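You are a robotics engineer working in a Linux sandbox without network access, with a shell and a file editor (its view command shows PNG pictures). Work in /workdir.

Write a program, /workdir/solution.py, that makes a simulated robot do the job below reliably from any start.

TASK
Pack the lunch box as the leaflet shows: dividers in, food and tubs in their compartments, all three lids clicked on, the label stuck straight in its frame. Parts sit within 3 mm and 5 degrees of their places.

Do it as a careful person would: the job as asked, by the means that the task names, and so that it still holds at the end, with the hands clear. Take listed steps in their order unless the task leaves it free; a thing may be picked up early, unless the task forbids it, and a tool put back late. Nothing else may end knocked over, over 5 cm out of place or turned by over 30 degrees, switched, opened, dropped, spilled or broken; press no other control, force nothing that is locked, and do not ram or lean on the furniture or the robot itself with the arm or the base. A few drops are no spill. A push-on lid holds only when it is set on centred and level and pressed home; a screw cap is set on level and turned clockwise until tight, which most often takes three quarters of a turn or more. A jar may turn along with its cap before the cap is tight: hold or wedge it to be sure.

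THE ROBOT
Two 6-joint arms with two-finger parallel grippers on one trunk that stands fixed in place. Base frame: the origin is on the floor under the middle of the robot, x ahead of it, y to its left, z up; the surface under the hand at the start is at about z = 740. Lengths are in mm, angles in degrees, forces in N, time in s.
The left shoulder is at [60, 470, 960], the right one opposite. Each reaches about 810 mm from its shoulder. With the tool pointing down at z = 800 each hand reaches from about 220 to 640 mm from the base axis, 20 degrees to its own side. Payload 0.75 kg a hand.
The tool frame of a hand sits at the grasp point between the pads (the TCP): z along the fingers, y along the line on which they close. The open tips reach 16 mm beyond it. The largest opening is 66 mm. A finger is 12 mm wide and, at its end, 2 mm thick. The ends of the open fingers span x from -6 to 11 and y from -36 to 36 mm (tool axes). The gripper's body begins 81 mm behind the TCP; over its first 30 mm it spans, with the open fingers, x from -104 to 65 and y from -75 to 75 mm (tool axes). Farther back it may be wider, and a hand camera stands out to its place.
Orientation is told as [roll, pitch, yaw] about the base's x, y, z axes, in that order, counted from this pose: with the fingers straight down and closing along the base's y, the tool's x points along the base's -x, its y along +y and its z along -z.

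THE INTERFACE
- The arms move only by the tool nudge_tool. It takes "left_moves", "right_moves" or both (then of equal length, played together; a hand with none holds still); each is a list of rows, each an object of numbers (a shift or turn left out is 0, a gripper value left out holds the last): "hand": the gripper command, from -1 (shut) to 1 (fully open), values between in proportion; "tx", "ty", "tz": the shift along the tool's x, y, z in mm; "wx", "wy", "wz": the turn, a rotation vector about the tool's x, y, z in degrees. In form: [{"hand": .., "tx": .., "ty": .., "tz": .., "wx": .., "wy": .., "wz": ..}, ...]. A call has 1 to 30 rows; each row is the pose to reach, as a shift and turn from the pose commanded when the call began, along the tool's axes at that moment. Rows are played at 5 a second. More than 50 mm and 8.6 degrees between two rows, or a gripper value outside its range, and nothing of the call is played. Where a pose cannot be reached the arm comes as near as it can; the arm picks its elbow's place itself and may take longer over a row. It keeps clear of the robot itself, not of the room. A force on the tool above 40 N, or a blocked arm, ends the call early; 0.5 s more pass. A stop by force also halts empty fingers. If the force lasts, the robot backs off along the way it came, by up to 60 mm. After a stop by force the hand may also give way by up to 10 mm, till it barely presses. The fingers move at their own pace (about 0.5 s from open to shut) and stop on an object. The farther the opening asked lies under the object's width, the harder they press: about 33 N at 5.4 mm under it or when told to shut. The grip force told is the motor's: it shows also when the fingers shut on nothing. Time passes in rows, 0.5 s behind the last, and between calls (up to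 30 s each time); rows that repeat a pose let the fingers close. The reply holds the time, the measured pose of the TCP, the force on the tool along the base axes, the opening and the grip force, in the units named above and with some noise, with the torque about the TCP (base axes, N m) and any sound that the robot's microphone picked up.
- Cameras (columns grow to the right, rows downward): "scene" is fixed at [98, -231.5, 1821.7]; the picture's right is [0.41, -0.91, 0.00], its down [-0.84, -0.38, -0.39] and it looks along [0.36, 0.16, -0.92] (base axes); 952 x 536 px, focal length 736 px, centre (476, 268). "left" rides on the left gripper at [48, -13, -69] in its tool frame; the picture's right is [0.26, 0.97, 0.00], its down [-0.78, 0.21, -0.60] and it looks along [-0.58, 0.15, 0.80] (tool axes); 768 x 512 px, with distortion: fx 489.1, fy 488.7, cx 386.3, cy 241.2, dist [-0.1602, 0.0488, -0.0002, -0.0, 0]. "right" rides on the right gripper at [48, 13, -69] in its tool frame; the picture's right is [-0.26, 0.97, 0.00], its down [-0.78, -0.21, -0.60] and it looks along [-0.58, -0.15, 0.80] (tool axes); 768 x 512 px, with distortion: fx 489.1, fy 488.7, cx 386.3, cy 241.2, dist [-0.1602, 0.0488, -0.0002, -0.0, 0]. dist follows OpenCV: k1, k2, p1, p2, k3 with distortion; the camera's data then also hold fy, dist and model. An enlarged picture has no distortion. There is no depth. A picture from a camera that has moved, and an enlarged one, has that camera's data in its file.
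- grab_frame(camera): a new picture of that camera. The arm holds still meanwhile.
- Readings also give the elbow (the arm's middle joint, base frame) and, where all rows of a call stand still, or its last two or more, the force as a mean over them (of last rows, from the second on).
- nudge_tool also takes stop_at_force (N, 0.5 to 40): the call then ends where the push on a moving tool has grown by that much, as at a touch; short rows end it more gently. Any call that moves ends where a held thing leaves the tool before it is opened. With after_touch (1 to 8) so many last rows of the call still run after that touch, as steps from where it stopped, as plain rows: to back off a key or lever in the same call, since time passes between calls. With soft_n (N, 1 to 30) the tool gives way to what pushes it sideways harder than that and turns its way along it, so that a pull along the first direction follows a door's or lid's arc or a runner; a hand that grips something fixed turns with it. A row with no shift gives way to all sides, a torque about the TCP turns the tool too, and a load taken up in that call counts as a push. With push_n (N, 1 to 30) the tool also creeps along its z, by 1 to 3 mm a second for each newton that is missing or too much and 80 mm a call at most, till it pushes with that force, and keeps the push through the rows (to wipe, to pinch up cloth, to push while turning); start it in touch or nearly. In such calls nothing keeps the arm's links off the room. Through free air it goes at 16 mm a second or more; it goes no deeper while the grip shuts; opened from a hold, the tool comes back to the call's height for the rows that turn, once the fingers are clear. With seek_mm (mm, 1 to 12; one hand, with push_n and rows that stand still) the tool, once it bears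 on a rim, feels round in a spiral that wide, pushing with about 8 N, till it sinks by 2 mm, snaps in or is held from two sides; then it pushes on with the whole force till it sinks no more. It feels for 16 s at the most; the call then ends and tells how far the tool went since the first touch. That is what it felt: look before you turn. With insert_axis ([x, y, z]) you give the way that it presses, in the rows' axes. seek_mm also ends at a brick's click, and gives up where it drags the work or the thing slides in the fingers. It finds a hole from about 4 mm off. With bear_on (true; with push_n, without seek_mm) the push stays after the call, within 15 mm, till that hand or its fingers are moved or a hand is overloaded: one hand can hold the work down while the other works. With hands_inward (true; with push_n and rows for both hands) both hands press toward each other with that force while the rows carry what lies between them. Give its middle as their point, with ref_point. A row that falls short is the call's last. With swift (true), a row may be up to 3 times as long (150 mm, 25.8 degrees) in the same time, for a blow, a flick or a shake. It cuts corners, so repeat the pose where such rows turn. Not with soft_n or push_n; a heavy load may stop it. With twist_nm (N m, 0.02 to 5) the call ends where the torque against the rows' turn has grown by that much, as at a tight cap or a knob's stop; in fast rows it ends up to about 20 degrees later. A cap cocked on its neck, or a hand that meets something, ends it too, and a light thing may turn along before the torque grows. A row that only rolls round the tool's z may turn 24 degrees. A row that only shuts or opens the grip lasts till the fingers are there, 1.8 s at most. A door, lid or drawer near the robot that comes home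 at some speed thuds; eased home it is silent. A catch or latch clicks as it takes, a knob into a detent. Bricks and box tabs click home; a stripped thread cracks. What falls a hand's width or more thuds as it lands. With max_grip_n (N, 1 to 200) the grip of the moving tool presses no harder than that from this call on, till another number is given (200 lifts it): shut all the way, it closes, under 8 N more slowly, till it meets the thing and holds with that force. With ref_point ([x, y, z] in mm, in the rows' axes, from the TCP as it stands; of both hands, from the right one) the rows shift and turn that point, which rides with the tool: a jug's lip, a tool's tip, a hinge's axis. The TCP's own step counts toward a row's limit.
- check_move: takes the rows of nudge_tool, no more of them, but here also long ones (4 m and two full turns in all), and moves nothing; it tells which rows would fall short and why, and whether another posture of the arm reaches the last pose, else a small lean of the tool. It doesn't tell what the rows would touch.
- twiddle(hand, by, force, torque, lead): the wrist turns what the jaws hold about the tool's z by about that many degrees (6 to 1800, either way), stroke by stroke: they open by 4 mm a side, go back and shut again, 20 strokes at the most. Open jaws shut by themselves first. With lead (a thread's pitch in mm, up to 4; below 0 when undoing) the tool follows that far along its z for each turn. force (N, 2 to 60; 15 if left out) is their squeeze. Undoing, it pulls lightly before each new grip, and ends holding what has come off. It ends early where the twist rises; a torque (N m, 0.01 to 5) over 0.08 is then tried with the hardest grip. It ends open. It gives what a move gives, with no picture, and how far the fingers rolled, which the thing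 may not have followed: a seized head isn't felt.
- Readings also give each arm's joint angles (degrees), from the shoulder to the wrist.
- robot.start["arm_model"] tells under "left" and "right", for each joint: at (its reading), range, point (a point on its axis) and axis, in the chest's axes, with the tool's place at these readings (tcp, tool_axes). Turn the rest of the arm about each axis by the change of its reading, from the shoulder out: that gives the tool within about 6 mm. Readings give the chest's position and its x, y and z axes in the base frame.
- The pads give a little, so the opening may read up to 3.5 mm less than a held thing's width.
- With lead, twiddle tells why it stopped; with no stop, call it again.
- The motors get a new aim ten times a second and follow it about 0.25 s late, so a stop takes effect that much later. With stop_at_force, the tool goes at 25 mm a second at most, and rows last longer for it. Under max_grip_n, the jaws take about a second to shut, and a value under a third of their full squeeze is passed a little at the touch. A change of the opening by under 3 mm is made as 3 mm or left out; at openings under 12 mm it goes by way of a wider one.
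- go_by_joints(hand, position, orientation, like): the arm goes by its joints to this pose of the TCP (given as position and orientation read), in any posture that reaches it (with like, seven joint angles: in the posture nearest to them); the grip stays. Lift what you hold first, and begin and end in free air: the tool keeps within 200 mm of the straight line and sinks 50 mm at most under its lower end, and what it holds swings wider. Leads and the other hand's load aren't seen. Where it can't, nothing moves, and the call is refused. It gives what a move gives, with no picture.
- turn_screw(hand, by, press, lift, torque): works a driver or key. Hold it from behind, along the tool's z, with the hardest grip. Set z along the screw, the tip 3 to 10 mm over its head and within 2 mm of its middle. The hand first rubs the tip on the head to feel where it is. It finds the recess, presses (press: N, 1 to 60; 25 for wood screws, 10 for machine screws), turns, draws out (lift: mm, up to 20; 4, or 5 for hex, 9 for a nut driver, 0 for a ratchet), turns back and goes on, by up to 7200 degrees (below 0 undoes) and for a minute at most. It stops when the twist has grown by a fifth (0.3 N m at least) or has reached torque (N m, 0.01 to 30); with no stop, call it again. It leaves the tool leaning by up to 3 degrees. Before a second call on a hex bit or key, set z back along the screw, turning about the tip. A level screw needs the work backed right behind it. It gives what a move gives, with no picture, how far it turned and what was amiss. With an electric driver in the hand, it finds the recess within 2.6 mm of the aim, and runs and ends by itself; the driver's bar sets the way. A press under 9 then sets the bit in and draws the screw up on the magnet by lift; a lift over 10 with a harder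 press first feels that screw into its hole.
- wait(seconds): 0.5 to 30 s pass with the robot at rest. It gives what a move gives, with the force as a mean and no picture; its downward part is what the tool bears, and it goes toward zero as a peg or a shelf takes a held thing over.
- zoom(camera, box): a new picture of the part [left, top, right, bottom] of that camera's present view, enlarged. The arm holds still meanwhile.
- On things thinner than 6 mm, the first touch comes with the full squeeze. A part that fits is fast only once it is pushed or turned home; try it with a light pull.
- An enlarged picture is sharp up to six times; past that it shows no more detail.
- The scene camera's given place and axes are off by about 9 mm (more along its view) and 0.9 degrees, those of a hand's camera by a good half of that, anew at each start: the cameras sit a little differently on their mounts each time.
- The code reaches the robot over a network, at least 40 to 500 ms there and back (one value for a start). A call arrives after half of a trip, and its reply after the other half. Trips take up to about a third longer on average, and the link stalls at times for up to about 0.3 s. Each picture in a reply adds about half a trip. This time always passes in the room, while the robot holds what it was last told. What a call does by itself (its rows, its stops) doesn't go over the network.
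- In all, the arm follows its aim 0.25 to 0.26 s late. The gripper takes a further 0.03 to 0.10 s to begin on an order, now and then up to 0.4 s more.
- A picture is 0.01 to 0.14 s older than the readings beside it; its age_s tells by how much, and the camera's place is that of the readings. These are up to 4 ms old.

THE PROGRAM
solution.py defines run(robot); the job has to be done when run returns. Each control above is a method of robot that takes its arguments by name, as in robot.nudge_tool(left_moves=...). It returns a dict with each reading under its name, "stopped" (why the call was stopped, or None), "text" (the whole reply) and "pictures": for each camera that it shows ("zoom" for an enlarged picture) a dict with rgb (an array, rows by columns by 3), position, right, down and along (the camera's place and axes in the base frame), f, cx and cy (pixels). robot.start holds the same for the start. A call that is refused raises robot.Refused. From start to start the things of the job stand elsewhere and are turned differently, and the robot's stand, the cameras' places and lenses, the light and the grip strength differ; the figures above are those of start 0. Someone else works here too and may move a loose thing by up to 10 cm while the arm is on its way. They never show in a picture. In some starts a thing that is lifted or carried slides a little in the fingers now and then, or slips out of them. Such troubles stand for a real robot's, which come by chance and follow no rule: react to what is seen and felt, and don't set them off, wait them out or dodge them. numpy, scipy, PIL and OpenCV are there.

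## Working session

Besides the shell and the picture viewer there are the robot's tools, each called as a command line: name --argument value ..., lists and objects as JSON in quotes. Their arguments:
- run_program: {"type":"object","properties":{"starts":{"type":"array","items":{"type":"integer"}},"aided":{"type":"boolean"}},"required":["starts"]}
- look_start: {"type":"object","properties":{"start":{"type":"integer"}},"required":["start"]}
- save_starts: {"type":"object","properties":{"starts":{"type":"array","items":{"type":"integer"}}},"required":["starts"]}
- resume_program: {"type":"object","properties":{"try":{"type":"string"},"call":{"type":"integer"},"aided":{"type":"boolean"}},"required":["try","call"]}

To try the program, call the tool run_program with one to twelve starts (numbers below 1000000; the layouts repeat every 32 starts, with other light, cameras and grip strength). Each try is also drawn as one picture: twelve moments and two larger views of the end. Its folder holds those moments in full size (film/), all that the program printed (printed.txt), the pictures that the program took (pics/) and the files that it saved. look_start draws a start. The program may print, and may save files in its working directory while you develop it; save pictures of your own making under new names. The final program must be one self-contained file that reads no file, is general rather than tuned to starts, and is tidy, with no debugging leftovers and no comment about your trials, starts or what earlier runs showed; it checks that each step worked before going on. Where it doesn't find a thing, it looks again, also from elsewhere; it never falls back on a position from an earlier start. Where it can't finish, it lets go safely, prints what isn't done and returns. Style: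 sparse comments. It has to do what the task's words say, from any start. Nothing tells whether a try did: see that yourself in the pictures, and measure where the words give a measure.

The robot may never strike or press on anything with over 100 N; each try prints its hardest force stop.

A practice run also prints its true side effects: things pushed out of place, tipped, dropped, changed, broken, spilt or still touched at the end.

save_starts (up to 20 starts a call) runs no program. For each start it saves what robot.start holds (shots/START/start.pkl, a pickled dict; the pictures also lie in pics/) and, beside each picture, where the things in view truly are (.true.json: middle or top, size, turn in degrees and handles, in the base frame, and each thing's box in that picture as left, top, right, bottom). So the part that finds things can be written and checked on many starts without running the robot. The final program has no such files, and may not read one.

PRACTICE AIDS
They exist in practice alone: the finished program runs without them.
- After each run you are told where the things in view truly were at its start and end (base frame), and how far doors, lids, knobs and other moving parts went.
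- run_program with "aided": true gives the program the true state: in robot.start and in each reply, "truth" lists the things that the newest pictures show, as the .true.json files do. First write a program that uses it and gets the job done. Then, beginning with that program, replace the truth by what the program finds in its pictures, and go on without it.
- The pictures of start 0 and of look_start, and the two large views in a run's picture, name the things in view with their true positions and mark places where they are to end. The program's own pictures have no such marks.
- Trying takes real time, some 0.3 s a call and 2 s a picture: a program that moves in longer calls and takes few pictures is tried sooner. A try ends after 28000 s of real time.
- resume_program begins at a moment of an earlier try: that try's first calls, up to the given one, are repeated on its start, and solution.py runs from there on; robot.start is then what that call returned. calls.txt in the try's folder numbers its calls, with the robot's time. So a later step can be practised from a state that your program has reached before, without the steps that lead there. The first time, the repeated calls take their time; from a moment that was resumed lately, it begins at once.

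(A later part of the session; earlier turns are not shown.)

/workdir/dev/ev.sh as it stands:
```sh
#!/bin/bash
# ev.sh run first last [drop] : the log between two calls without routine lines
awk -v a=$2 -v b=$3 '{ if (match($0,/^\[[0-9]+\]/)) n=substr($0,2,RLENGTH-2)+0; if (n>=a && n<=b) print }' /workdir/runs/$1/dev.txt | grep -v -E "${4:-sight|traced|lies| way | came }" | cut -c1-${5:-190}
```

```bash
cd /workdir && dev/ev.sh 050_start11 0 200 "sight|traced|lies| way | came " 200 | head -150; cat dev/x_div.py
```

```text
[4]    scene [ 4.48  3.7  -0.78 -0.29  0.34  0.56] 374 374
[52] calibration [-0.63  0.1   0.19  1.33  0.43 -1.58  0.11  0.4   0.86  0.06 -0.26 -1.58 -2.8  -2.56  0.28 -0.06  0.49 -0.31 -0.05  0.04  0.42  1.23  1.69 -0.06 -0.33 -0.16 -0.02  0.07  1.34 -0.97 -0
 -1.03] [1.29 0.93 1.33 1.33 0.68 0.46 0.88 1.59 0.7  1.72 0.72 0.33 1.83 1.29] None [array([0.3 , 0.73, 0.49, 0.1 , 0.17, 0.23]), array([0.27, 0.71, 0.52, 0.09, 0.19, 0.3 ])]
[53]    scene [ 4.55  3.66 -0.77 -0.29  0.34  0.56] 374 374
[53] box [ 417.39 -227.13  740.  ] -76.02618967712078 [([419.0, -227.0, 765.0], 104.0, 0)] [array([1.09, 1.  , 0.9 ]), array([1.09, 1.  , 0.9 ])] [1.09 1.01 0.9 ]
== checkpoint 60 t 162.3
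[61] long divider right boxed cost 24.9 lean 21 [ 417.39 -227.13  744.  ] [ 21.82  62.37  41.79   4.15  55.47 104.5 ] [ 24.33  29.78 105.46  13.03  43.49  91.02]
[64]    spot [-0.   -0.   -0.05]
[68]       lower [-0.44 -0.93 -1.61 -0.14  0.36  0.07] [-13.3  -6.    2.4]
[70]    grip [ 1.07 -1.06 -1.13 -0.19 -0.04  0.1 ] width 3.4 force 33.0
[75]    trim [-0.21 -0.01 -0.03 -0.01  0.05  0.  ] 32 32
[75]    pivoted -1.2 fit 1.00 vis 0.06 [([419.0, -227.0, 765.0], 104.0, 0)] [ 0.   -0.06  0.13 -0.01 -0.    0.01]
[75]    slid -0.6 fit 0.98 gain 0.00
[75]    inject [-2.05 -3.07 -1.9   0.   -0.02  0.88]
[78]       slot -1 [ 0.2  -1.27  0.3  -0.32  0.01 -0.19] [-4.2 -3.7  1.8]
[79]       drag True [-0.56  0.04 -0.  ] -0.04
[80]       slot -1 [ 0.62 -1.73  0.34 -0.12  0.05 -0.14] [-4.5 -3.8  1.2]
[81]       drag True [-1.44  0.01 -0.  ] 0.02
[81]       centre -1 [ 0.23 -0.44  0.33 -0.12  0.05 -0.16] [-4.5 -3.8  1.2]
[82]       slot -1 [ 0.99 -0.41  2.37 -0.12 -0.27 -0.23] [0.5 0.5 3.8]
[83]       drag True [-1.31  0.13 -0.  ] -0.01
[84]       centre -1 [-0.18  0.64  0.91 -0.12 -0.24 -0.14] [-0.8 -0.4  2.5]
[85]       lower [ 0.56  1.16  2.99 -0.03 -0.36 -0.17] [1.  1.8 4.1]
[86]       lower [-0.28  0.54  0.37 -0.1  -0.08  0.06] [0.1 0.2 2. ]
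[87]       lower [ 0.85  0.61  6.42  0.15 -0.33 -0.1 ] [-2.7 -1.5 15.1]
[88]    pivoted -6.9 fit 1.00 vis 0.07 [([420.0, -222.0, 765.0], 104.0, 0)] [-0.3   2.3  -2.02 -0.1   0.    0.02]
[92]    trim [ 0.05 -0.03 -0.08 -0.   -0.   -0.02] 32 32
[92]    pivoted -7.5 fit 1.00 vis 0.07 [([422.0, -225.0, 851.0], -77.0, 5)] [-0.29  2.19 -1.96 -0.11  0.    0.05]
[92]    slid 2.7 fit 0.47 gain 0.00
[92]    inject [-0.  0. -0.  0.  0. -0.]
[95]       slot 1 [-1.25  3.   -0.41 -0.02  0.29  0.01] [0.2 0.7 3.2]
[96]       drag True [ 0.35  0.22 -0.  ] 0.05
[97]       slot 1 [-0.31  0.89 -0.38  0.2   0.22  0.22] [ 5.5  2.4 -3.1]
[98]       drag True [ 0.2   1.03 -0.  ] 0.21
[99]       slot 1 [-1.03  2.08  1.07  0.11  0.2   0.21] [-3.  -0.4 -2.9]
[100]       drag True [ 0.53  0.82 -0.  ] 0.18
[101]       slot 1 [-0.96  1.98 -0.5   0.02  0.17  0.44] [-4.9  0.3  1.9]
[102]       drag True [ 1.72  1.35 -0.  ] 0.26
[103]       centre 1 [-0.48 -0.55  0.47  0.1   0.28  0.12] [-4.5 -0.9  0.3]
[104]       slot 1 [-0.96  0.98 -0.39  0.12  0.42  0.21] [ 0.3 -1.1  2.4]
[105]       drag True [ 1.51  0.65 -0.  ] 0.14
[106]       centre 1 [-0.78 -0.72 -0.08  0.24  0.22  0.07] [-2.6 -1.9 -0.1]
[107]       lower [-0.16  0.03 -0.34  0.23  0.36 -0.01] [-4.5 -2.1  1. ]
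[108]       lower [ 0.04  0.28  0.48 -0.04  0.11 -0.09] [1.  0.  1.5]
[109]       lower [-0.09  0.73 -0.6   0.21 -0.14  0.09] [0.9 1.2 2.3]
[110]       lower [ 0.55  1.4   3.93  0.44 -0.28  0.03] [-3.3 -0.9 10.4]
[111]       lower [ 1.96  1.97 11.03  0.52 -0.65 -0.1 ] [-6.  -2.7 23.7]
[112]    pivoted -5.2 fit 0.95 vis 0.08 [([421.0, -228.0, 765.0], 105.0, 0)] [-0.28  2.4  -1.96 -0.1   0.    0.03]
[116]    trim [ 0.14  0.   -0.02  0.   -0.03 -0.01] 32 32
[116]    pivoted 0.0 fit 1.00 vis 0.07 [([419.0, -229.0, 765.0], 105.0, 0)] [-0.29  2.23 -2.02 -0.1   0.    0.03]
[116]    slid -0.1 fit 0.50 gain 0.00
[116]    inject [-0.  0. -0. -0. -0. -0.]
[123]       slot -1 [-1.72 -1.1  -1.66 -0.57  0.21  0.2 ] [-4.7 -1.9  0.8]
[124]       drag True [-0.   0.1 -0. ] -0.08
[125]       slot -1 [ 1.31 -0.24 -0.35 -0.06 -0.27  0.05] [-1.1 -1.2 -2.1]
[126]       drag True [-0.01  0.01 -0.  ] 0.01
[127]       slot -1 [ 0.23 -0.06 -0.07 -0.21 -0.09 -0.12] [ 1.3 -0.5 -3.3]
[128]       drag True [ 0.  0. -0.] -0.01
[129]       slot -1 [-0.09 -1.8  -0.33 -0.17  0.22  0.06] [-5.8 -2.2  0.6]
[130]       drag True [-0. -0. -0.] -0.00
[131]       slot -1 [ 0.21 -0.54 -0.53 -0.12 -0.06  0.09] [-4.4 -2.6  0.5]
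[132]       drag True [ 0.    0.01 -0.  ] -0.01
[132]    mishap the long divider doesn't meet the wall
[135]    trim [-0.16  0.01  0.02  0.    0.04  0.01] 32 32
[135]    pivoted 0.0 fit 1.00 vis 0.07 [([419.0, -229.0, 765.0], 105.0, 0)] [-0.29  2.23 -2.02 -0.1   0.    0.03]
[135]    slid 0.1 fit 0.50 gain 0.00
[135]    inject [-0.  0. -0. -0.  0.  0.]
[138]       slot 1 [-1.42  2.58  0.74  0.14  0.19  0.28] [0.6 1.9 2.8]
[139]       drag True [ 0.72  0.62 -0.  ] 0.13
[140]       slot 1 [-1.35  0.55 -0.35  0.14  0.18  0.25] [-6.3 -1.1  1.9]
[141]       drag True [ 0.31  0.4  -0.  ] 0.08
[142]       slot 1 [-1.14  2.26  0.21  0.13  0.27  0.31] [-7.  -0.5  0.4]
[143]       drag True [ 0.77  0.67 -0.  ] 0.15
[144]       slot 1 [-1.51  2.67  0.31  0.13  0.27  0.16] [-6.4 -0.8  0.8]
[145]       drag True [ 0.16  0.25 -0.  ] 0.06
[146]       slot 1 [-1.84  2.39  0.11  0.11  0.36  0.24] [-5.9  0.5  1.5]
[147]       drag True [ 0.42  0.09 -0.  ] 0.01
[147]    mishap the long divider doesn't meet the wall
[150]    trim [ 0.07  0.02  0.04  0.01 -0.01 -0.02] 32 32
[150]    pivoted -0.0 fit 1.00 vis 0.07 [([421.0, -231.0, 765.0], 105.0, 0)] [-0.29  2.23 -2.02 -0.1   0.    0.03]
[150]    slid 0.0 fit 0.50 gain 0.00
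[150]    inject [ 0.  0. -0. -0. -0.  0.]
[153]       slot -1 [ 0.46 -0.4  -0.09 -0.15 -0.18  0.14] [ 1.2 -0.2  1.9]
[154]       drag True [-0.01  0.07 -0.  ] -0.03
[155]       slot -1 [-0.95 -1.48 -0.84 -0.15  0.23  0.05] [-4.9 -2.1  2.1]
[156]       drag True [-0.01  0.   -0.  ] -0.01
[157]       slot -1 [ 0.4  -1.14 -0.59 -0.13  0.14  0.14] [-5.6 -3.2  1.2]
[158]       drag True [-0.02 -0.03 -0.  ] -0.01
[159]       slot -1 [ 0.87 -1.46  0.14 -0.06 -0.15  0.29] [ 6.3  2.  -3.1]
[160]       drag True [-0.  0. -0.] 0.01
[161]       slot -1 [ 0.58 -0.74  0.47  0.13 -0.1   0.28] [ 0.6 -1.3  0.7]
[162]       drag True [-0. -0. -0.] -0.00
[162]    mishap the long divider doesn't meet the wall
[165]    trim [ 0.08  0.02  0.04  0.01 -0.02  0.  ] 32 32
[165]    pivoted 0.2 fit 1.00 vis 0.07 [([421.0, -231.0, 765.0], 105.0, 0)] [-0.29  2.23 -2.04 -0.1   0.    0.03]
[165]    slid -0.0 fit 0.50 gain 0.00
[165]    inject [0. 0. 0. 0. 0. 0.]
[168]       slot 1 [-1.07  2.56  0.43  0.25  0.17  0.19] [0.2 1.5 2.4]
[169]       drag True [0.91 0.46 0.  ] 0.08
[169]       centre 1 [-0.81  0.17  0.43  0.25  0.17  0.11] [0.2 1.5 2.4]
[170]       slot 1 [-0.78  0.5  -0.86  0.31  0.12 -0.07] [-0.2 -0.8  1.2]
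[171]       drag True [ 0.35  0.16 -0.  ] 0.04
[172]       centre 1 [ 0.63 -0.2   0.3   0.34 -0.1  -0.1 ] [-1.7 -0.7 -0.6]
[173]       lower [ 1.26  0.35  1.15  0.47 -0.12 -0.23] [-3.1 -2.3  1.4]
[174]       lower [-0.57  0.23 -0.35 -0.19  0.02  0.24] [-0.6  0.   2.4]
[175]       lower [-0.82  0.3  -0.35 -0.15  0.23  0.08] [0.  1.3 2.6]
[176]       lower [ 0.22  0.57  3.35  0.08  0.08 -0.09] [-1.3 -0.8 10.4]
[177]       lower [ 3.89  1.51 10.84  0.78 -0.74 -0.3 ] [-3.5 -2.8 22. ]
[178]    pivoted -5.6 fit 0.95 vis 0.08 [([425.0, -233.0, 765.0], 106.0, 0)] [-0.31  2.28 -1.84 -0.12  0.    0.07]
FAILED the long divider doesn't go into its place
Traceback (most recent call last):
  File "solution.py", line 2438, in run
    c.pack(c.things[:3]); print('DONE')
    ~~~~~~^^^^^^^^^^^^^^
  File "solution.py", line 2068, in pack
    self.fetch(thing)
    ~~~~~~~~~~^^^^^^^
  File "solution.py", line 2012, in fetch
    if self.move(thing, aside) or aside and not thing.box:
       ~~~~~~~~~^^^^^^^^^^^^^^
  File "solution.py", line 1973, in move
    boxed = self.deliver(thing, plan, held, boxed)
  File "solution.py", line 1996, in deliver
    raise Failed("the %s doesn't go into its place" % kind.name)
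<run_path>.Failed: the long divider doesn't go into its place
real 490 s, cpu 51 s, sim 334.8


_in = Packer.in_hand
_n = [0]
def _bad(self, arm, thing, held, views):
    held = _in(self, arm, thing, held, views)
    _n[0] += 1
    rng = np.random.default_rng(int(abs(self.home[0]) * 100) + _n[0])
    x = rng.normal(size=6) * [1.5, 1.2, 1.0, 0, 0.8, 0.5] * (thing.dips == 0)
    dbg('   inject', x)
    grip = held.inv()(PAD)
    return held * Pose(grip + x[:3], rot(x[3:])) * Pose(-grip)
Packer.in_hand = _bad
def run(robot):
    c = boot(robot)
    try:
        c.pack(c.things[:3]); print('DONE')
    except (Failed, robot.Refused) as reason:
        print('FAILED', reason); _tb.print_exc(file=_sys.stdout); c.let_go()
```

```bash
cd /workdir && cat src/10_core.py src/20_arm.py
```

```text
"""Packs the lunch box: dividers, food, tubs, three lids and the label."""
import copy
import functools
import itertools

import cv2
import numpy as np
from scipy.ndimage import gaussian_filter1d, map_coordinates, maximum_filter1d

TABLE = 740.0
UP = np.array([0.0, 0.0, 1.0])
DOWNWARD = np.diag([-1.0, 1.0, -1.0])


class Failed(Exception):
    pass


class Stuck(Failed):
    """No hand gets at a thing."""


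class Mishap(Failed):
    """A step went wrong in a way that a new look and a new try may mend."""


class OutOfReach(Mishap):
    def __init__(self, arm):
        super().__init__("the %s hand can't reach its place" % arm.side)


def unit(v):
    v = np.asarray(v, float)
    return v / (np.linalg.norm(v, axis=-1, keepdims=True) + 1e-12)


def norm(v):
    return float(np.linalg.norm(v))


def wrap(angle, period=360.0):
    return (angle + period / 2) % period - period / 2


def rot(vector):
    """Rotation matrix of a rotation vector in degrees."""
    return cv2.Rodrigues(np.radians(np.asarray(vector, float)))[0]


def rotvec(R):
    sine = np.array([R[2, 1] - R[1, 2], R[0, 2] - R[2, 0], R[1, 0] - R[0, 1]]) / 2
    angle = np.arctan2(norm(sine), (np.trace(R) - 1) / 2)
    if angle > 3.0:
        return np.degrees(cv2.Rodrigues(np.ascontiguousarray(R))[0].ravel())
    return np.degrees(angle) * unit(sine)


def rx(angle):
    return rot([angle, 0, 0])


def ry(angle):
    return rot([0, angle, 0])


def rz(angle):
    return rot([0, 0, angle])


def bearing(v):
    return float(np.degrees(np.arctan2(v[1], v[0])))


def heading(angle):
    return np.array([np.cos(np.radians(angle)), np.sin(np.radians(angle)), 0.0])


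class Pose:
    def __init__(self, p=(0, 0, 0), R=np.eye(3)):
        self.p, self.R = np.array(p, float), np.array(R, float)

    def __mul__(self, other):
        return Pose(self.p + self.R @ other.p, self.R @ other.R)

    def __call__(self, points):
        return np.asarray(points, float) @ self.R.T + self.p

    def inv(self):
        return Pose(-self.R.T @ self.p, self.R.T)

    def shifted(self, shift):
        return Pose(self.p + shift, self.R)

    def up(self, height):
        return self.shifted(UP * height)

    def nudged(self, x):
        """Shifted by x[:3] and turned about its own origin by x[3:], in the outer axes."""
        return Pose(self.p + x[:3], rot(x[3:6]) @ self.R)

    def to(self, other):
        return np.r_[other.p - self.p, rotvec(other.R @ self.R.T)]

    def toward(self, other, part):
        return self.nudged(self.to(other) * part)

    @property
    def yaw(self):
        return bearing(self.R[:, 0])

    @property
    def tilt(self):
        return float(np.degrees(np.arccos(np.clip(self.R[2, 2], -1, 1))))


def standing(x, y, z, yaw=0.0):
    return Pose([x, y, z], rz(yaw))


def solve(residual, x, sigma, mean=None, scale=None, rounds=4):
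    """Gauss-Newton with a Gaussian prior and, given a scale, Cauchy weights. Returns x and the data's information."""
    x = np.array(x, float)
    mean = np.zeros(len(x)) if mean is None else mean
    prior = 1 / np.asarray(sigma, float) ** 2
    for _ in range(rounds):
        r = residual(x)
        J = np.column_stack([(residual(x + step) - r) / 0.01 for step in 0.01 * np.eye(len(x))])
        dx = np.zeros(len(x))
        for _ in range(1 if scale is None else 4):
            w = np.ones(len(r)) if scale is None else 1 / (1 + ((r + J @ dx) / scale) ** 2)
            info = J.T @ (J * w[:, None])
            dx = -np.linalg.solve(info + np.diag(prior), J.T @ (w * r) + prior * (x - mean))
        x += dx
        if np.abs(dx).max() < 0.02:
            break
    return x, info


# ---------------------------------------------------------------- pictures

def told_pose(picture):
    u, _, vt = np.linalg.svd(np.array([picture["right"], picture["down"], picture["along"]], float).T)
    return Pose(picture["position"], u @ vt)


class View:
    """A picture with the calibrated pose of its camera."""

    def __init__(self, picture, pose, white=(1, 1, 1)):
        self.pose, self.white = pose, np.array(white, float)
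        self.rgb = picture["rgb"].astype(np.float32) / np.float32(white)
        self.f = np.array([picture["f"], picture.get("fy", picture["f"])], float)
        self.centre = np.array([picture["cx"], picture["cy"]], float)
        self.dist = np.array(picture.get("dist", np.zeros(5)), float)
        self.size = np.array(self.rgb.shape[1::-1])
        self.grey = self.rgb.mean(2)
        self.hidden = np.zeros(self.grey.shape, bool)
        self.brightness = self.table_brightness()

    def table_brightness(self):
        rgb = self.rgb[::4, ::4].reshape(-1, 3)
        level = rgb.mean(1)
        plain = (np.ptp(rgb, axis=1) < 0.15 * level) & (level > 0.5 * np.percentile(level, 85))
        return float(np.percentile(level[plain], 40)) if plain.sum() > 50 else float(np.percentile(level, 70))

    def hide(self, points, margin=3):
        """Marks what a convex body covers."""
        ahead = (points - self.pose.p) @ self.pose.R[:, 2] > 5
        if ahead.sum() > 2:
            hull = cv2.convexHull(np.int32(np.clip(np.round(self.project(points[ahead])), -9000, 9000)))
            cv2.fillConvexPoly(self.hidden.view(np.uint8), hull, 1)
            cv2.polylines(self.hidden.view(np.uint8), [hull], True, 1, int(2 * margin) + 1)

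    def warp(self, r2):
        return 1 + r2 * (self.dist[0] + r2 * (self.dist[1] + r2 * self.dist[4]))

    def project(self, points, pose=None):
        pose = pose or self.pose
        local = (np.asarray(points, float) - pose.p) @ pose.R
        xy = local[..., :2] / np.maximum(local[..., 2:], 1.0)
        return xy * self.warp(np.minimum((xy ** 2).sum(-1, keepdims=True), 2.0)) * self.f + self.centre

    def rays(self, uv):
        seen = xy = (np.asarray(uv, float) - self.centre) / self.f
        for _ in range(10):
            xy = seen / self.warp((xy ** 2).sum(-1, keepdims=True))
        return unit(np.concatenate([xy, np.ones_like(xy[..., :1])], -1) @ self.pose.R.T)

    def on_level(self, uv, z):
        rays = self.rays(uv)
        return self.pose.p + rays * (z - self.pose.p[2]) / np.minimum(rays[..., 2:], -0.05)

    def sample(self, image, uv, outside=np.nan):
        return map_coordinates(image, [uv[..., 1], uv[..., 0]], order=1, cval=outside)

    def shows(self, points, margin=3):
        uv = self.project(points)
        inside = ((uv >= margin) & (uv < self.size - 1 - margin)).all(-1)
        col, row = np.moveaxis(np.clip(np.round(uv), 0, self.size - 1).astype(int), -1, 0)
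        return inside & ~self.hidden[row, col]

    def pixels_per_mm(self, point):
        return self.f[0] / max((point - self.pose.p) @ self.pose.R[:, 2], 20.0)

    def ridges(self, width, point, rest=0.0):
        """A copy that shows what is brighter than its ground and, near a point, narrower than this, and a share of the rest."""
        view, size = copy.copy(self), 2 * int(width * self.pixels_per_mm(point) / 2) + 1
        smooth = cv2.GaussianBlur(self.rgb, (0, 0), 0.8) + 10
        ground = cv2.morphologyEx(smooth, cv2.MORPH_OPEN, cv2.getStructuringElement(cv2.MORPH_ELLIPSE, (size, size)))
        view.rgb, view.brightness = np.log(smooth / ground) + rest * np.log(ground), 0.3
        view.grey = view.rgb.mean(2)
        return view

    def flat(self, image, centre, half, z, step):
        """The image as seen from above on the level z; rows run along x, columns along y."""
        xs, ys = (c + np.arange(-h, h + step / 2, step) for c, h in zip(centre, np.broadcast_to(half, 2)))
        grid = np.stack(np.broadcast_arrays(xs[:, None], ys[None], z), -1)
        blur = step * self.pixels_per_mm(grid[len(xs) // 2, len(ys) // 2]) / 2.5
        if blur > 0.6:
            image = cv2.GaussianBlur(image, (0, 0), blur)
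        top = cv2.remap(image, self.project(grid).astype(np.float32), None, cv2.INTER_LINEAR,
                        borderMode=cv2.BORDER_REPLICATE)
        return top, self.shows(grid, 1), grid

    def edges(self, image, outline, reach, least, pose=None):
        """Where the image falls, going outward, within reach pixels of each point of an outline."""
        points, outward, along = outline
        uv = self.project(points, pose)
        tangent = unit(self.project(points + 0.3 * along, pose) - uv)
        normal = tangent[:, ::-1] * [1, -1]
        normal *= np.where(((self.project(points + 0.3 * outward, pose) - uv) * normal).sum(1) < 0, -1, 1)[:, None]
        offsets = np.arange(-reach - 3, reach + 3.01, 0.5)
        line = uv[:, None] + offsets[None, :, None] * normal[:, None]
        profile = self.sample(image, line)
        unseen = np.isnan(profile) | (self.sample(self.hidden.view(np.uint8), line, 1) > 0)
        fall = -2 * gaussian_filter1d(np.nan_to_num(profile), 1.5, axis=1, order=1)
        unseen = maximum_filter1d(unseen, 11, axis=1)
        fall[unseen] = 0
        peak = (fall > np.roll(fall, 1, 1)) & (fall >= np.roll(fall, -1, 1)) & (np.abs(offsets) <= reach)
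        best = np.clip((fall * peak * (1 - 0.5 * (offsets / (reach + 1)) ** 2)).argmax(1), 1, len(offsets) - 2)
        k = np.arange(len(best))
        a, b, c = fall[k, best - 1], fall[k, best], fall[k, best + 1]
        found = peak[k, best] & (b > least) & (a > 0) & (c > 0)
        offset = offsets[best] + np.clip(0.25 * (a - c) / np.minimum(a - 2 * b + c, -1e-9), -0.5, 0.5)
        return found, uv + offset[:, None] * normal, normal, ~unseen[:, len(offsets) // 2]


def segment(start, end, outward, step):
    start, end = np.array(start, float), np.array(end, float)
    n = max(2, int(norm(end - start) / step) + 1)
    return np.stack([np.linspace(start, end, n), np.tile(outward, (n, 1)), np.tile(unit(end - start), (n, 1))])


def joined(parts):
    return np.concatenate(list(parts), 1)


def rectangle(a, b, z, corner, step):
    return joined([segment([corner - a, s * b, z], [a - corner, s * b, z], [0, s, 0], step) for s in (1, -1)]
                  + [segment([s * a, corner - b, z], [s * a, b - corner, z], [s, 0, 0], step) for s in (1, -1)])


def frame_marks(a, b, z, corner=2, step=2):
    """Both edges of a bright line round a rectangle."""
    inner = rectangle(a - 2.4, b - 2.4, z, corner, step)
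    inner[1] *= -1
    return joined([rectangle(a, b, z, corner, step), inner])


def circle(radius, z, n=60):
    outward = np.array([heading(a) for a in np.arange(n) * 360 / n])
    return np.stack([outward * radius + UP * z, outward, np.cross(UP, outward)])


def placed(pose, outline):
    return np.stack([pose(outline[0]), outline[1] @ pose.R.T, outline[2] @ pose.R.T])


def fit_edges(parts, sigma, reaches, x=None, slack=0.6):
    """Fits parameters so that outlines meet the edges in pictures.

    Each part is (view, image, least step, outline as a function of the parameters). Returns the parameters,
    their information, how many points lie on an edge and how many are in sight.
    """
    x = np.zeros(len(sigma)) if x is None else x
    info, hits, in_sight = np.zeros((len(x), len(x))), 0, 0
    for reach in reaches:
        marks = [view.edges(image, outline(x), reach, least) for view, image, least, outline in parts]
        scale = max(slack, reach / 5)

        def residual(y):
            return np.concatenate([((part[0].project(part[3](y)[0][ok]) - uv[ok]) * normal[ok]).sum(1)
                                   for part, (ok, uv, normal, _) in zip(parts, marks)]) / scale

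        in_sight = sum(int(mark[3].sum()) for mark in marks)
        if sum(mark[0].sum() for mark in marks) < 4:
            return x, 0 * info, 0, in_sight
        x, info = solve(residual, x, sigma, scale=1.0, rounds=2)
        hits = int((np.abs(residual(x)) < 2).sum())
    return x, info, hits, in_sight


# ---------------------------------------------------------------- arms

JOINTS = [0, 1, 3, 4, 5, 6]
# Half the play that friction leaves between a joint and its command, in degrees.
PLAY = np.array([0.27, 0.7, 0.48, 0.08, 0.18, 0.38])
# The share of it that a joint has to be led by while the others move too.
LEAD = np.array([0.9, 1.0, 0.72, 1.0, 1.0, 1.0])
# The joints' stiffness in N m a degree.
STIFFNESS = np.array([0.75, 4.6, 4.0, 0.4, 0.65, 0.3])
READY = np.array([-15.0, -25.0, 113.0, 0.0, 92.0, 0.0])
ASIDE = READY - [40, 0, 0, 0, 0, 0]
OPENING = 66.0


class Arm:
    """One arm. Poses are true ones unless called told; joint angles are as read."""

    def __init__(self, robot, side):
        self.robot, self.side = robot, side
        model = robot.start["arm_model"][side]
        points = np.array(model["point"], float)
        self.sense = 1 if model["axis"][0][2] > 0 else -1
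        self.shoulder = points[1] + np.round(robot.start["chest position"])
        self.upper, self.fore = norm(points[3] - points[1]), norm(points[5] - points[3])
        self.hand = norm(model["tcp"] - points[5])
        elbow = points[3] - points[1]
        self.crook = np.degrees(np.arctan2(elbow @ heading(self.sense * model["at"][0]), elbow[2])) - model["at"][1]
        self.limits = np.array(model["range"], float)[JOINTS]
        self.offset = self.calibrated = np.zeros(6)
        self.base = Pose()
        self.snaps = 0
        self.read(robot.start)
        self.command = self.sent = self.q.copy()
        self.told_mount = self.told(self.q).inv() * told_pose(robot.start["pictures"][side])
        self.mount = self.told_mount
        self.play = PLAY.copy()
        self.white = np.ones(3)
        self.gap = OPENING

    def told(self, q):
        swing = rz(self.sense * q[0])
        fore = swing @ ry(q[1] + q[2])
        R = fore @ rz(self.sense * q[3]) @ ry(q[4]) @ rz(self.sense * q[5])
        upper = swing @ ry(q[1] + self.crook)
        return Pose(self.shoulder + self.upper * upper[:, 2] + self.fore * fore[:, 2] + self.hand * R[:, 2], R)

    def told_joints(self, pose, near):
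        """The joint angles nearest to near, and by how far the wrist stays inside the arm's reach."""
        wrist = pose.p - self.hand * pose.R[:, 2] - self.shoulder
        span = norm(wrist)
        spare = self.upper + self.fore - span
        span = np.clip(span, 50, self.upper + self.fore - 0.01)
        lift = np.degrees(np.arccos((self.upper ** 2 + span ** 2 - self.fore ** 2) / (2 * self.upper * span)))
        bend = np.degrees(np.arccos((span ** 2 - self.upper ** 2 - self.fore ** 2) / (2 * self.upper * self.fore)))
        swing = bearing(wrist)
        shoulder = np.degrees(np.arctan2(norm(wrist[:2]), wrist[2])) - lift - self.crook
        elbow = bend + self.crook
        M = (rz(swing) @ ry(shoulder + elbow)).T @ pose.R
        options = []
        for s in (1, -1):
            roll = bearing(s * M[:2, 2])
            pitch = s * np.degrees(np.arccos(np.clip(M[2, 2], -1, 1)))
            spin = bearing(((rz(roll) @ ry(pitch)).T @ M)[:, 0])
            options.append(np.array([self.sense * swing, shoulder, elbow, self.sense * roll, pitch, self.sense * spin]))
        return min(options, key=lambda q: abs(wrap(q[3] - near[3]))), spare

    def forward(self, q):
        return self.base * self.told(q + self.offset)

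    def joints(self, pose, near=None, spare=8.0, margin=4.0):
        """Joint angles for a pose, or None where it is out of reach."""
        q, left = self.told_joints(self.base.inv() * pose, np.zeros(6) if near is None else near)
        q = q - self.offset
        inside = (q > self.limits[:, 0] + margin) & (q < self.limits[:, 1] - margin)
        return q if left >= spare and inside.all() else None

    def read(self, reply):
        roll, pitch, yaw = reply[self.side + "_orientation"]
        pose = Pose(reply[self.side + "_position"], rz(yaw) @ ry(pitch) @ rx(roll) @ DOWNWARD)
        angles = np.array(reply[self.side + "_joint angles"], float)[JOINTS]
        self.q = self.told_joints(pose, angles)[0] if abs(angles[4]) > 8 else angles
        self.width = reply[self.side + "_width"]
        self.force = np.array(reply[self.side + "_ft_force"], float)
        self.snaps += "snap" in str(reply.get("heard"))
        self.reply = reply

    @property
    def pose(self):
        return self.forward(self.q)

    def play_at(self, q):
        """The shoulder's friction grows with its load."""
        wrist = self.upper * np.sin(np.radians(q[1] + self.crook)) + self.fore * np.sin(np.radians(q[1] + q[2]))
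        return self.play * [1, 0.2 + 0.8 * abs(wrist) / 450, 1, 1, 1, 1]

    def send(self, commands, gap=None, **options):
        """Plays joint commands as rows. Returns whether all were played."""
        if gap is not None:
            self.gap = gap
        steps, last = [], self.command
        for command in commands:
            change = self.told(last).to(self.told(command))
            n = int(max(norm(change[:3]) / 45, norm(change[3:]) / 8)) + 1
            steps += [last + (command - last) * k / n for k in range(1, n + 1)]
            last = command
        over = next((k for k, q in enumerate(steps) if q[4] * self.command[4] < 0), None)
        if over is None:
            return self.play_rows(steps, gap, options)
        bent = [k for k, q in enumerate(steps) if abs(q[4]) > 8]
        before = max([k for k in bent if k < over], default=-1)
        after = min([k for k in bent if k >= over], default=len(steps) - 1)
        return (self.play_rows(steps[:before + 1], gap, options) and self.flip_wrist(steps[before + 1:after + 1])
                and self.send(steps[after + 1:], gap, **options))

    def flip_wrist(self, steps):
        """Passes the stretched wrist, where rows don't say which way it shall bend."""
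        q, pose = steps[-1], self.told(steps[-1])
        M = pose.R @ DOWNWARD
        angles = np.degrees([np.arctan2(M[2, 1], M[2, 2]), -np.arcsin(M[2, 0]), np.arctan2(M[1, 0], M[0, 0])])
        try:
            self.read(self.robot.go_by_joints(hand=self.side, position=pose.p.tolist(), orientation=angles.tolist(),
                                              like=np.insert(q, 2, 0.0).tolist()))
        except self.robot.Refused:
            self.play_rows(steps, None, {})
        done = not self.reply["stopped"] and np.abs(self.q - q).max() < 20
        self.command = q.copy() if done else self.q.copy()
        return done

    def play_rows(self, steps, gap, options):
        for first in range(0, len(steps), 30):
            base, rows = self.told(self.command).inv(), []
            for command in steps[first:first + 30]:
                step = base * self.told(command)
                row = dict(zip(("tx", "ty", "tz", "wx", "wy", "wz"), map(float, np.r_[step.p, rotvec(step.R)])))
                rows.append(row if gap is None else dict(row, hand=float(np.clip(2 * gap / OPENING - 1, -1, 1))))
            reply = self.robot.nudge_tool(**{self.side + "_moves": rows}, **options)
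            self.read(reply)
            if reply["stopped"] or "out of reach" in reply["text"]:
                self.command = self.q.copy()
                return False
            self.command = self.sent = steps[first:first + 30][-1].copy()
        return True

    def track(self, path, gap=None, free=True, **options):
        """Follows joint angles, leading each joint by its play. In free air the lead is checked against the readings."""
        lead, last, commands = self.command - self.q, self.q, []
        lead = np.clip(lead, -self.play_at(last), self.play_at(last))
        for q in path:
            lead = lead + (np.sign(q - last) * LEAD * self.play_at(q) - lead) * np.minimum(1, np.abs(q - last) / 0.06)
            commands.append(q + lead)
            last = q
        start = self.q
        done = self.send(commands, gap, **options)
        if done and free:
            play, lag = self.play_at(self.q), self.command - self.q
            sliding = (np.abs(self.q - start) > 0.1) & (np.abs(lead) > 0.9 * LEAD * play)
            self.command = self.q + np.where(sliding, (lag + lead) / 2, np.clip(lag, -1.2 * play, 1.2 * play))
        return done

    def line(self, goal, speed=120.0, near=None):
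        """Joint angles along a straight line, from here or from the posture near, easing in and out."""
        path, near = [], self.q if near is None else near
        start = self.forward(near)
        change = start.to(goal)
        for part in eased(max(norm(change[:3]) / speed, norm(change[3:]) / (speed / 4))):
            near = self.joints(start.nudged(change * part), near, 0.5 if part > 0.999 else -3.0, 0.0)
            if near is None:
                raise OutOfReach(self)
            path.append(near)
        return path

    def go(self, *goals, speed=120.0, gap=None, **options):
        path = []
        for goal in goals:
            path += self.line(goal, speed, path[-1] if path else None)
        return self.track(path, gap, **options)

    def arc(self, start, end, lift=0.0):
        """Joint angles along a way by the joints, on which the shoulder lifts by some degrees."""
        seconds = max(norm(self.forward(start).p - self.forward(end).p) / 200, np.abs(end - start).max() / 38, lift / 8)
        hump = lift * np.array([0, -1, 0, 0, 1, 0])
        return [start + (end - start) * part + hump * np.sin(np.pi * min(part, 1)) ** 0.6 for part in eased(seconds)]

    def swing(self, q, gap=None):
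        return self.track(self.arc(self.q, q), gap)

    def settle(self, goal, within=0.8, point=(0, 0, 0), height=1.2, turn=0.8, patience=10):
        """Corrects in free air until a point of the tool is where the goal has it; the demands ease with each try.

        Joints that have arrived are left in the middle of their play, where they keep still.
        """
        target = self.joints(goal, self.q, 0.5, 0.0)
        if target is None:
            raise OutOfReach(self)
        stuck = np.zeros(6)
        for k in range(patience + 9):
            start, play, at = self.q, self.play_at(self.q), self.pose(point)
            error, slack = goal(point) - at, 1 + 0.07 * k + 0.2 * max(0, k - patience)
            if max(norm(error[:2]) / within, abs(error[2]) / height, norm(self.pose.to(goal)[3:]) / turn) <= slack:
                return
            J = np.column_stack([(self.forward(start + step)(point) - at) / 0.01 for step in 0.01 * np.eye(6)])
            miss = target - start
            miss[3:] *= np.abs(miss[3:]) > 0.6 * turn
            rest = error - J @ miss
            miss[:3] += np.linalg.solve(J[:, :3].T @ J[:, :3] + 2 * np.eye(3), J[:, :3].T @ rest)
            effect = np.linalg.norm(J * np.array([1 / within, 1 / within, 1 / height])[:, None], axis=0)
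            sense = np.sign(miss) * (np.abs(miss) * np.maximum(effect, 1 / turn) > 0.4)
            lead = np.maximum(sense * (self.command - start) + 0.25 * play * (stuck == sense), 0.6 * play)
            if not self.send([start + 0.8 * miss * np.abs(sense) + sense * np.minimum(lead, 2.2 * play)]):
                raise Mishap("the %s hand was stopped" % self.side)
            stuck = sense * (sense * (self.q - start) < 0.3 * np.abs(miss))

    def rest(self, goal, within, point, height, turn, patience):
        """Settles and lets the joints go slack, unless that keeps moving the tool off again."""
        for attempt in range(4):
            self.settle(goal, within, point, height, turn, patience)
            before = self.pose(point)
            if attempt < 3:
                self.relax()
            error = goal(point) - self.pose(point)
            if norm(self.pose(point) - before) < 1 or max(norm(error[:2]) / within, abs(error[2]) / height) < 1.5:
                return

    def pressing(self, q, point, force):
        """The command under which a point of the tool, held up in the posture q, pushes straight down with this force."""
        lever = np.array([self.forward(q)(point)[2] - self.forward(q + step)(point)[2] for step in 0.01 * np.eye(6)])
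        lever = np.degrees(lever / 0.01) / 1000
        return q + force * lever / STIFFNESS + self.play_at(q) * np.clip(lever / 0.03, -1, 1)

    def feel_play(self):
        """Measures the joints' play by moving them to and fro."""
        home, lags = self.command.copy(), []
        for sense in (1, -1, 1):
            goal = home + sense * 2.0 * np.array([1, -1, 1, 1, -1, 1])
            self.send([self.command + (goal - self.command) * part for part in np.linspace(0.1, 1, 10)])
            lags.append(self.command - self.q)
        first = (lags[0] + lags[2]) / 2
        felt = np.abs(first - lags[1]) / 2 / (self.play_at(self.q) / self.play)
        self.play = np.clip((felt + PLAY) / 2, 0.6 * PLAY, 1.3 * PLAY)
        self.command = self.command - (first + lags[1]) / 2

    def set_gap(self, gap, force=200.0, slack=True):
        """Opens or shuts the fingers. Unless its joints go slack first, the arm creeps on toward its command."""
        if slack:
            self.relax()
        self.send([self.command], gap, max_grip_n=force)
        return self.width

    def relax(self):
        self.send([self.q.copy()])

    def picture(self):
        picture = self.robot.grab_frame(camera=self.side)["pictures"][self.side]
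        if abs(self.q[4]) > 8:
            self.q = self.told_joints(told_pose(picture) * self.told_mount.inv(), self.q)[0]
        return picture


def eased(seconds):
    """Parts of a way, one a row, for a move that would take this long at its top speed."""
    if seconds <= 0.2:
        return np.array([1.0]) if seconds < 0.05 else np.array([0.7, 1.0])
    ramp = [0.3, 0.65] if seconds > 0.6 else [0.5]
    tail = [0.7, 0.42, 0.2, 0.07] if seconds > 0.6 else [0.5, 0.15]
    steps = np.array(ramp + [1.0] * max(0, int(np.ceil(5 * seconds - sum(ramp) - sum(tail)))) + tail)
    return np.cumsum(steps) / steps.sum()
```

```bash
cd /workdir && ls runs/050_start11/pics | tr '\n' ' '; cat dev/see.py; python3 dev/see.py 050_start11 1 2 105 112 171 178 && echo ok
```

```text
000_left.json 000_left.png 000_right.json 000_right.png 000_scene.json 000_scene.png 005_scene.json 005_scene.png 006_zoom.json 006_zoom.png 016_right.json 016_right.png 020_right.json 020_right.png 024_right.json 024_right.png 028_right.json 028_right.png 033_right.json 033_right.png 037_right.json 037_right.png 041_right.json 041_right.png 052_left.json 052_left.png 056_left.json 056_left.png 059_left.json 059_left.png 063_left.json 063_left.png 066_left.json 066_left.png 070_zoom.json 070_zoom.png 071_zoom.json 071_zoom.png 072_zoom.json 072_zoom.png 074_zoom.json 074_zoom.png 075_zoom.json 075_zoom.png 076_zoom.json 076_zoom.png 080_zoom.json 080_zoom.png 084_right.json 084_right.png 096_zoom.json 096_zoom.png 097_right.json 097_right.png 101_zoom.json 101_zoom.png 103_zoom.json 103_zoom.png 106_zoom.json 106_zoom.png 111_right.json 111_right.png 115_zoom.json 115_zoom.png 116_right.json 116_right.png 120_zoom.json 120_zoom.png 123_zoom.json 123_zoom.png 125_zoom.json 125_zoom.png 127_zoom.json 127_zoom.png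 130_zoom.json 130_zoom.png 138_right.json 138_right.png 141_zoom.json 141_zoom.png 142_right.json 142_right.png 151_zoom.json 151_zoom.png 153_zoom.json 153_zoom.png 155_zoom.json 155_zoom.png 158_zoom.json 158_zoom.png 160_zoom.json 160_zoom.png 162_zoom.json 162_zoom.png 163_right.json 163_right.png 167_zoom.json 167_zoom.png 170_zoom.json 170_zoom.png 172_zoom.json 172_zoom.png 174_zoom.json 174_zoom.png 176_zoom.json 176_zoom.png 178_zoom.json 178_zoom.png 179_right.json 179_right.png 184_zoom.json 184_zoom.png 186_zoom.json 186_zoom.png 188_zoom.json 188_zoom.png 190_zoom.json 190_zoom.png 192_zoom.json 192_zoom.png 194_zoom.json 194_zoom.png 195_right.json 195_right.png 200_zoom.json 200_zoom.png 202_zoom.json 202_zoom.png 209_right.json 209_right.png exec(open('/workdir/dev/lib.py').read())
# see.py run scale cols call...
V=views(sys.argv[1]); calls=[int(a) for a in sys.argv[4:]] or list(V)
print(list(V))
save('v/a.png',sheet([overlay(V[k]) for k in calls],int(sys.argv[3]),float(sys.argv[2]),calls))
[3, 4, 53, 54, 55, 56, 57, 58, 61, 64, 74, 75, 79, 81, 83, 88, 91, 92, 96, 98, 100, 102, 105, 112, 115, 116, 124, 126, 128, 130, 132, 134, 135, 139, 141, 143, 145, 147, 149, 150, 154, 156, 158, 160, 162, 164, 165, 169, 171, 178]
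ok
```

View /workdir/v/a.png

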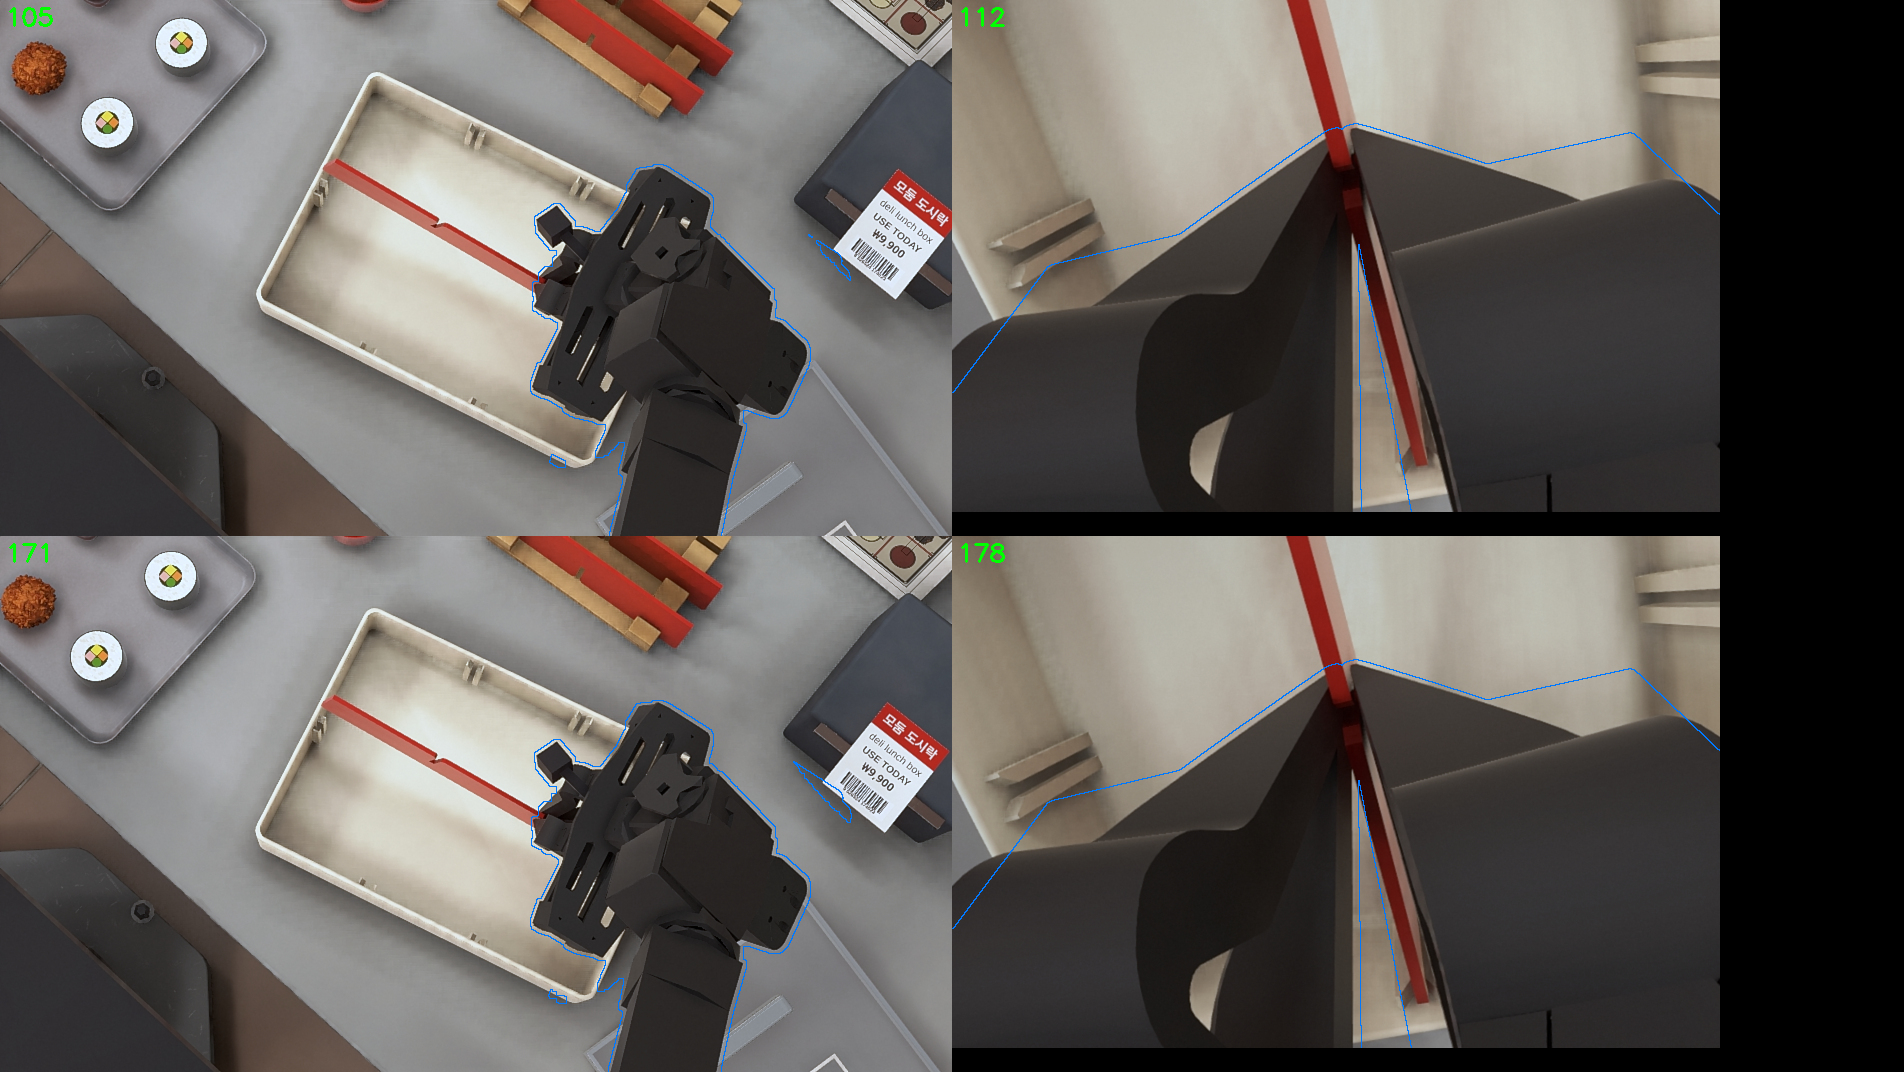

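```bash
cd /workdir && for s in 0 19 21 22 26; do echo == $s; grep -E "inject|mishap|slid|pivoted" runs/050_start$s/dev.txt | cut -c1-170; done
```

```text
== 0
[80]    pivoted -1.0 fit 0.92 vis 0.11 [([429.0, -148.0, 765.0], -93.0, 0)] [ 0.    0.44  0.96 -0.01  0.   -0.02]
[80]    slid -1.9 fit 0.97 gain 0.00
[80]    inject [-2.42 -0.52 -0.11  0.   -0.05  1.04]
[92]    pivoted -10.0 fit 0.77 vis 0.11 [([432.0, -153.0, 793.0], -95.0, 5)] [-0.09  0.63  1.55 -0.02  0.   -0.03]
[93]    mishap the right hand met something on its way down
[96]    pivoted -14.8 fit 1.00 vis 0.11 [([427.0, -153.0, 854.0], -94.0, 10)] [-0.1   0.72  1.42 -0.04  0.   -0.04]
[96]    slid 1.0 fit 0.90 gain 0.00
[96]    inject [-0. -0. -0. -0.  0.  0.]
[112]    pivoted 10.2 fit 0.88 vis 0.11 [([430.0, -148.0, 787.0], -94.0, 12)] [-0.1   0.75  2.02 -0.04  0.   -0.01]
[113]    mishap the right hand met something on its way down
[116]    pivoted 8.8 fit 1.00 vis 0.11 [([428.0, -153.0, 833.0], -95.0, 13)] [-0.11  0.75  2.06 -0.04  0.   -0.02]
[116]    slid 5.7 fit 0.93 gain 0.16
[116]    inject [ 0.  0. -0.  0.  0.  0.]
[128]    mishap the long divider doesn't meet the wall
[131]    pivoted 0.4 fit 0.88 vis 0.10 [([430.0, -144.0, 765.0], -94.0, 0)] [-0.1   0.68  1.9  -0.03  0.   -0.01]
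[131]    slid -0.3 fit 0.91 gain 0.00
[131]    inject [-0. -0.  0. -0. -0. -0.]
[146]    pivoted 14.2 fit 0.70 vis 0.12 [([434.0, -131.0, 787.0], -94.0, 11)] [-0.12  0.79  2.58 -0.05  0.    0.02]
[147]    mishap the right hand met something on its way down
[150]    pivoted 13.3 fit 0.85 vis 0.11 [([433.0, -132.0, 833.0], -95.0, 16)] [-0.1   0.69  2.66 -0.02  0.   -0.01]
[150]    slid -1.7 fit 0.96 gain 0.02
[150]    inject [-0. -0.  0.  0. -0.  0.]
[188]    pivoted -1.4 fit 0.81 vis 0.15 [([449.0, -85.0, 847.0], 172.0, 1)] [-0.    0.26  0.65 -0.02  0.    0.01]
[188]    slid -1.5 fit 0.96 gain 0.00
[188]    inject [-0.83  0.94  0.36  0.   -0.23 -0.52]
[219]    pivoted -0.6 fit 1.00 vis 0.14 [([434.0, -161.0, 846.0], -7.0, 0)] [-0.   -0.03  0.05  0.   -0.   -0.04]
[219]    slid -0.2 fit 1.00 gain 0.00
[219]    inject [ 0.12 -1.49 -0.43 -0.   -1.07 -0.05]
== 19
[81]    pivoted -0.1 fit 0.91 vis 0.09 [([344.0, -5.0, 847.0], -90.0, 0)] [ 0.    0.07 -0.18 -0.03  0.   -0.03]
[81]    slid -0.1 fit 0.97 gain 0.00
[81]    inject [ 0.57  1.24 -0.31 -0.   -0.67 -0.38]
[116]    pivoted -0.4 fit 0.74 vis 0.10 [([345.0, 29.0, 848.0], 1.0, 1)] [ 0.    0.03 -0.06  0.01 -0.    0.01]
[116]    slid -0.2 fit 1.00 gain 0.00
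[116]    inject [-1.21  0.49  1.42  0.   -0.38  0.91]
[151]    pivoted -0.6 fit 0.97 vis 0.17 [([352.0, -55.0, 845.0], -1.0, 0)] [-0.    0.01 -0.02 -0.03 -0.    0.04]
[151]    slid 1.1 fit 1.00 gain 0.00
[151]    inject [ 0.79  1.15 -0.76 -0.    1.23 -0.47]
== 21
[81]    pivoted -0.6 fit 1.00 vis 0.07 [([371.0, -242.0, 845.0], 6.0, 0)] [ 0.   -0.19  0.31  0.01 -0.    0.01]
[81]    slid 2.0 fit 0.99 gain 0.00
[81]    inject [ 3.74  0.65 -1.04  0.   -0.4  -0.01]
[115]    pivoted 1.3 fit 0.72 vis 0.11 [([325.0, -246.0, 847.0], -84.0, 0)] [ 0.    0.13  0.21  0.   -0.   -0.03]
[115]    slid 0.1 fit 0.98 gain 0.00
[115]    inject [ 1.18 -0.09  0.26 -0.    0.61  0.42]
[147]    pivoted 1.0 fit 0.82 vis 0.10 [([406.0, -234.0, 848.0], -86.0, 1)] [ 0.    0.15  0.24  0.01 -0.   -0.04]
[147]    slid -0.6 fit 0.99 gain 0.00
[147]    inject [-0.54 -1.21 -0.79  0.    1.97  0.2 ]
== 22
[80]    pivoted -0.2 fit 0.91 vis 0.09 [([383.0, -81.0, 765.0], -92.0, 0)] [-0.    0.15  0.24 -0.02  0.    0.01]
[80]    slid -0.9 fit 0.97 gain 0.00
[80]    inject [-3.41  0.38 -1.54 -0.    0.61 -0.22]
[120]    pivoted -0.5 fit 0.76 vis 0.12 [([386.0, -39.0, 846.0], 177.0, 0)] [ 0.    0.12  0.26 -0.    0.   -0.01]
[120]    slid -1.1 fit 1.00 gain 0.00
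[120]    inject [ 0.15 -0.09 -0.64  0.   -0.51 -0.14]
[157]    pivoted -1.0 fit 0.86 vis 0.12 [([381.0, -119.0, 846.0], 179.0, 1)] [ 0.    0.15  0.28 -0.    0.   -0.02]
[157]    slid -0.9 fit 1.00 gain 0.00
[157]    inject [ 0.57 -0.06 -0.31  0.    0.64  0.04]
== 26
[79]    pivoted 0.3 fit 1.00 vis 0.05 [([409.0, -237.0, 765.0], -106.0, 0)] [-0.   -0.11  0.23  0.02  0.   -0.02]
[79]    slid -0.9 fit 0.97 gain 0.00
[79]    inject [-0.02 -0.96 -0.56  0.   -0.75 -0.3 ]
[113]    pivoted -0.6 fit 1.00 vis 0.08 [([425.0, -194.0, 847.0], -17.0, 0)] [ 0.   -0.35  0.76  0.01 -0.    0.01]
[113]    slid -0.0 fit 1.00 gain 0.00
[113]    inject [ 0.23 -0.44  1.07 -0.    1.56 -0.01]
[145]    pivoted 0.0 fit 1.00 vis 0.07 [([396.0, -268.0, 848.0], -15.0, 0)] [-0.   -0.16  0.39  0.01  0.   -0.  ]
[145]    slid -0.7 fit 1.00 gain 0.00
[145]    inject [-0.06 -0.65 -1.34 -0.   -1.22  0.36]
```

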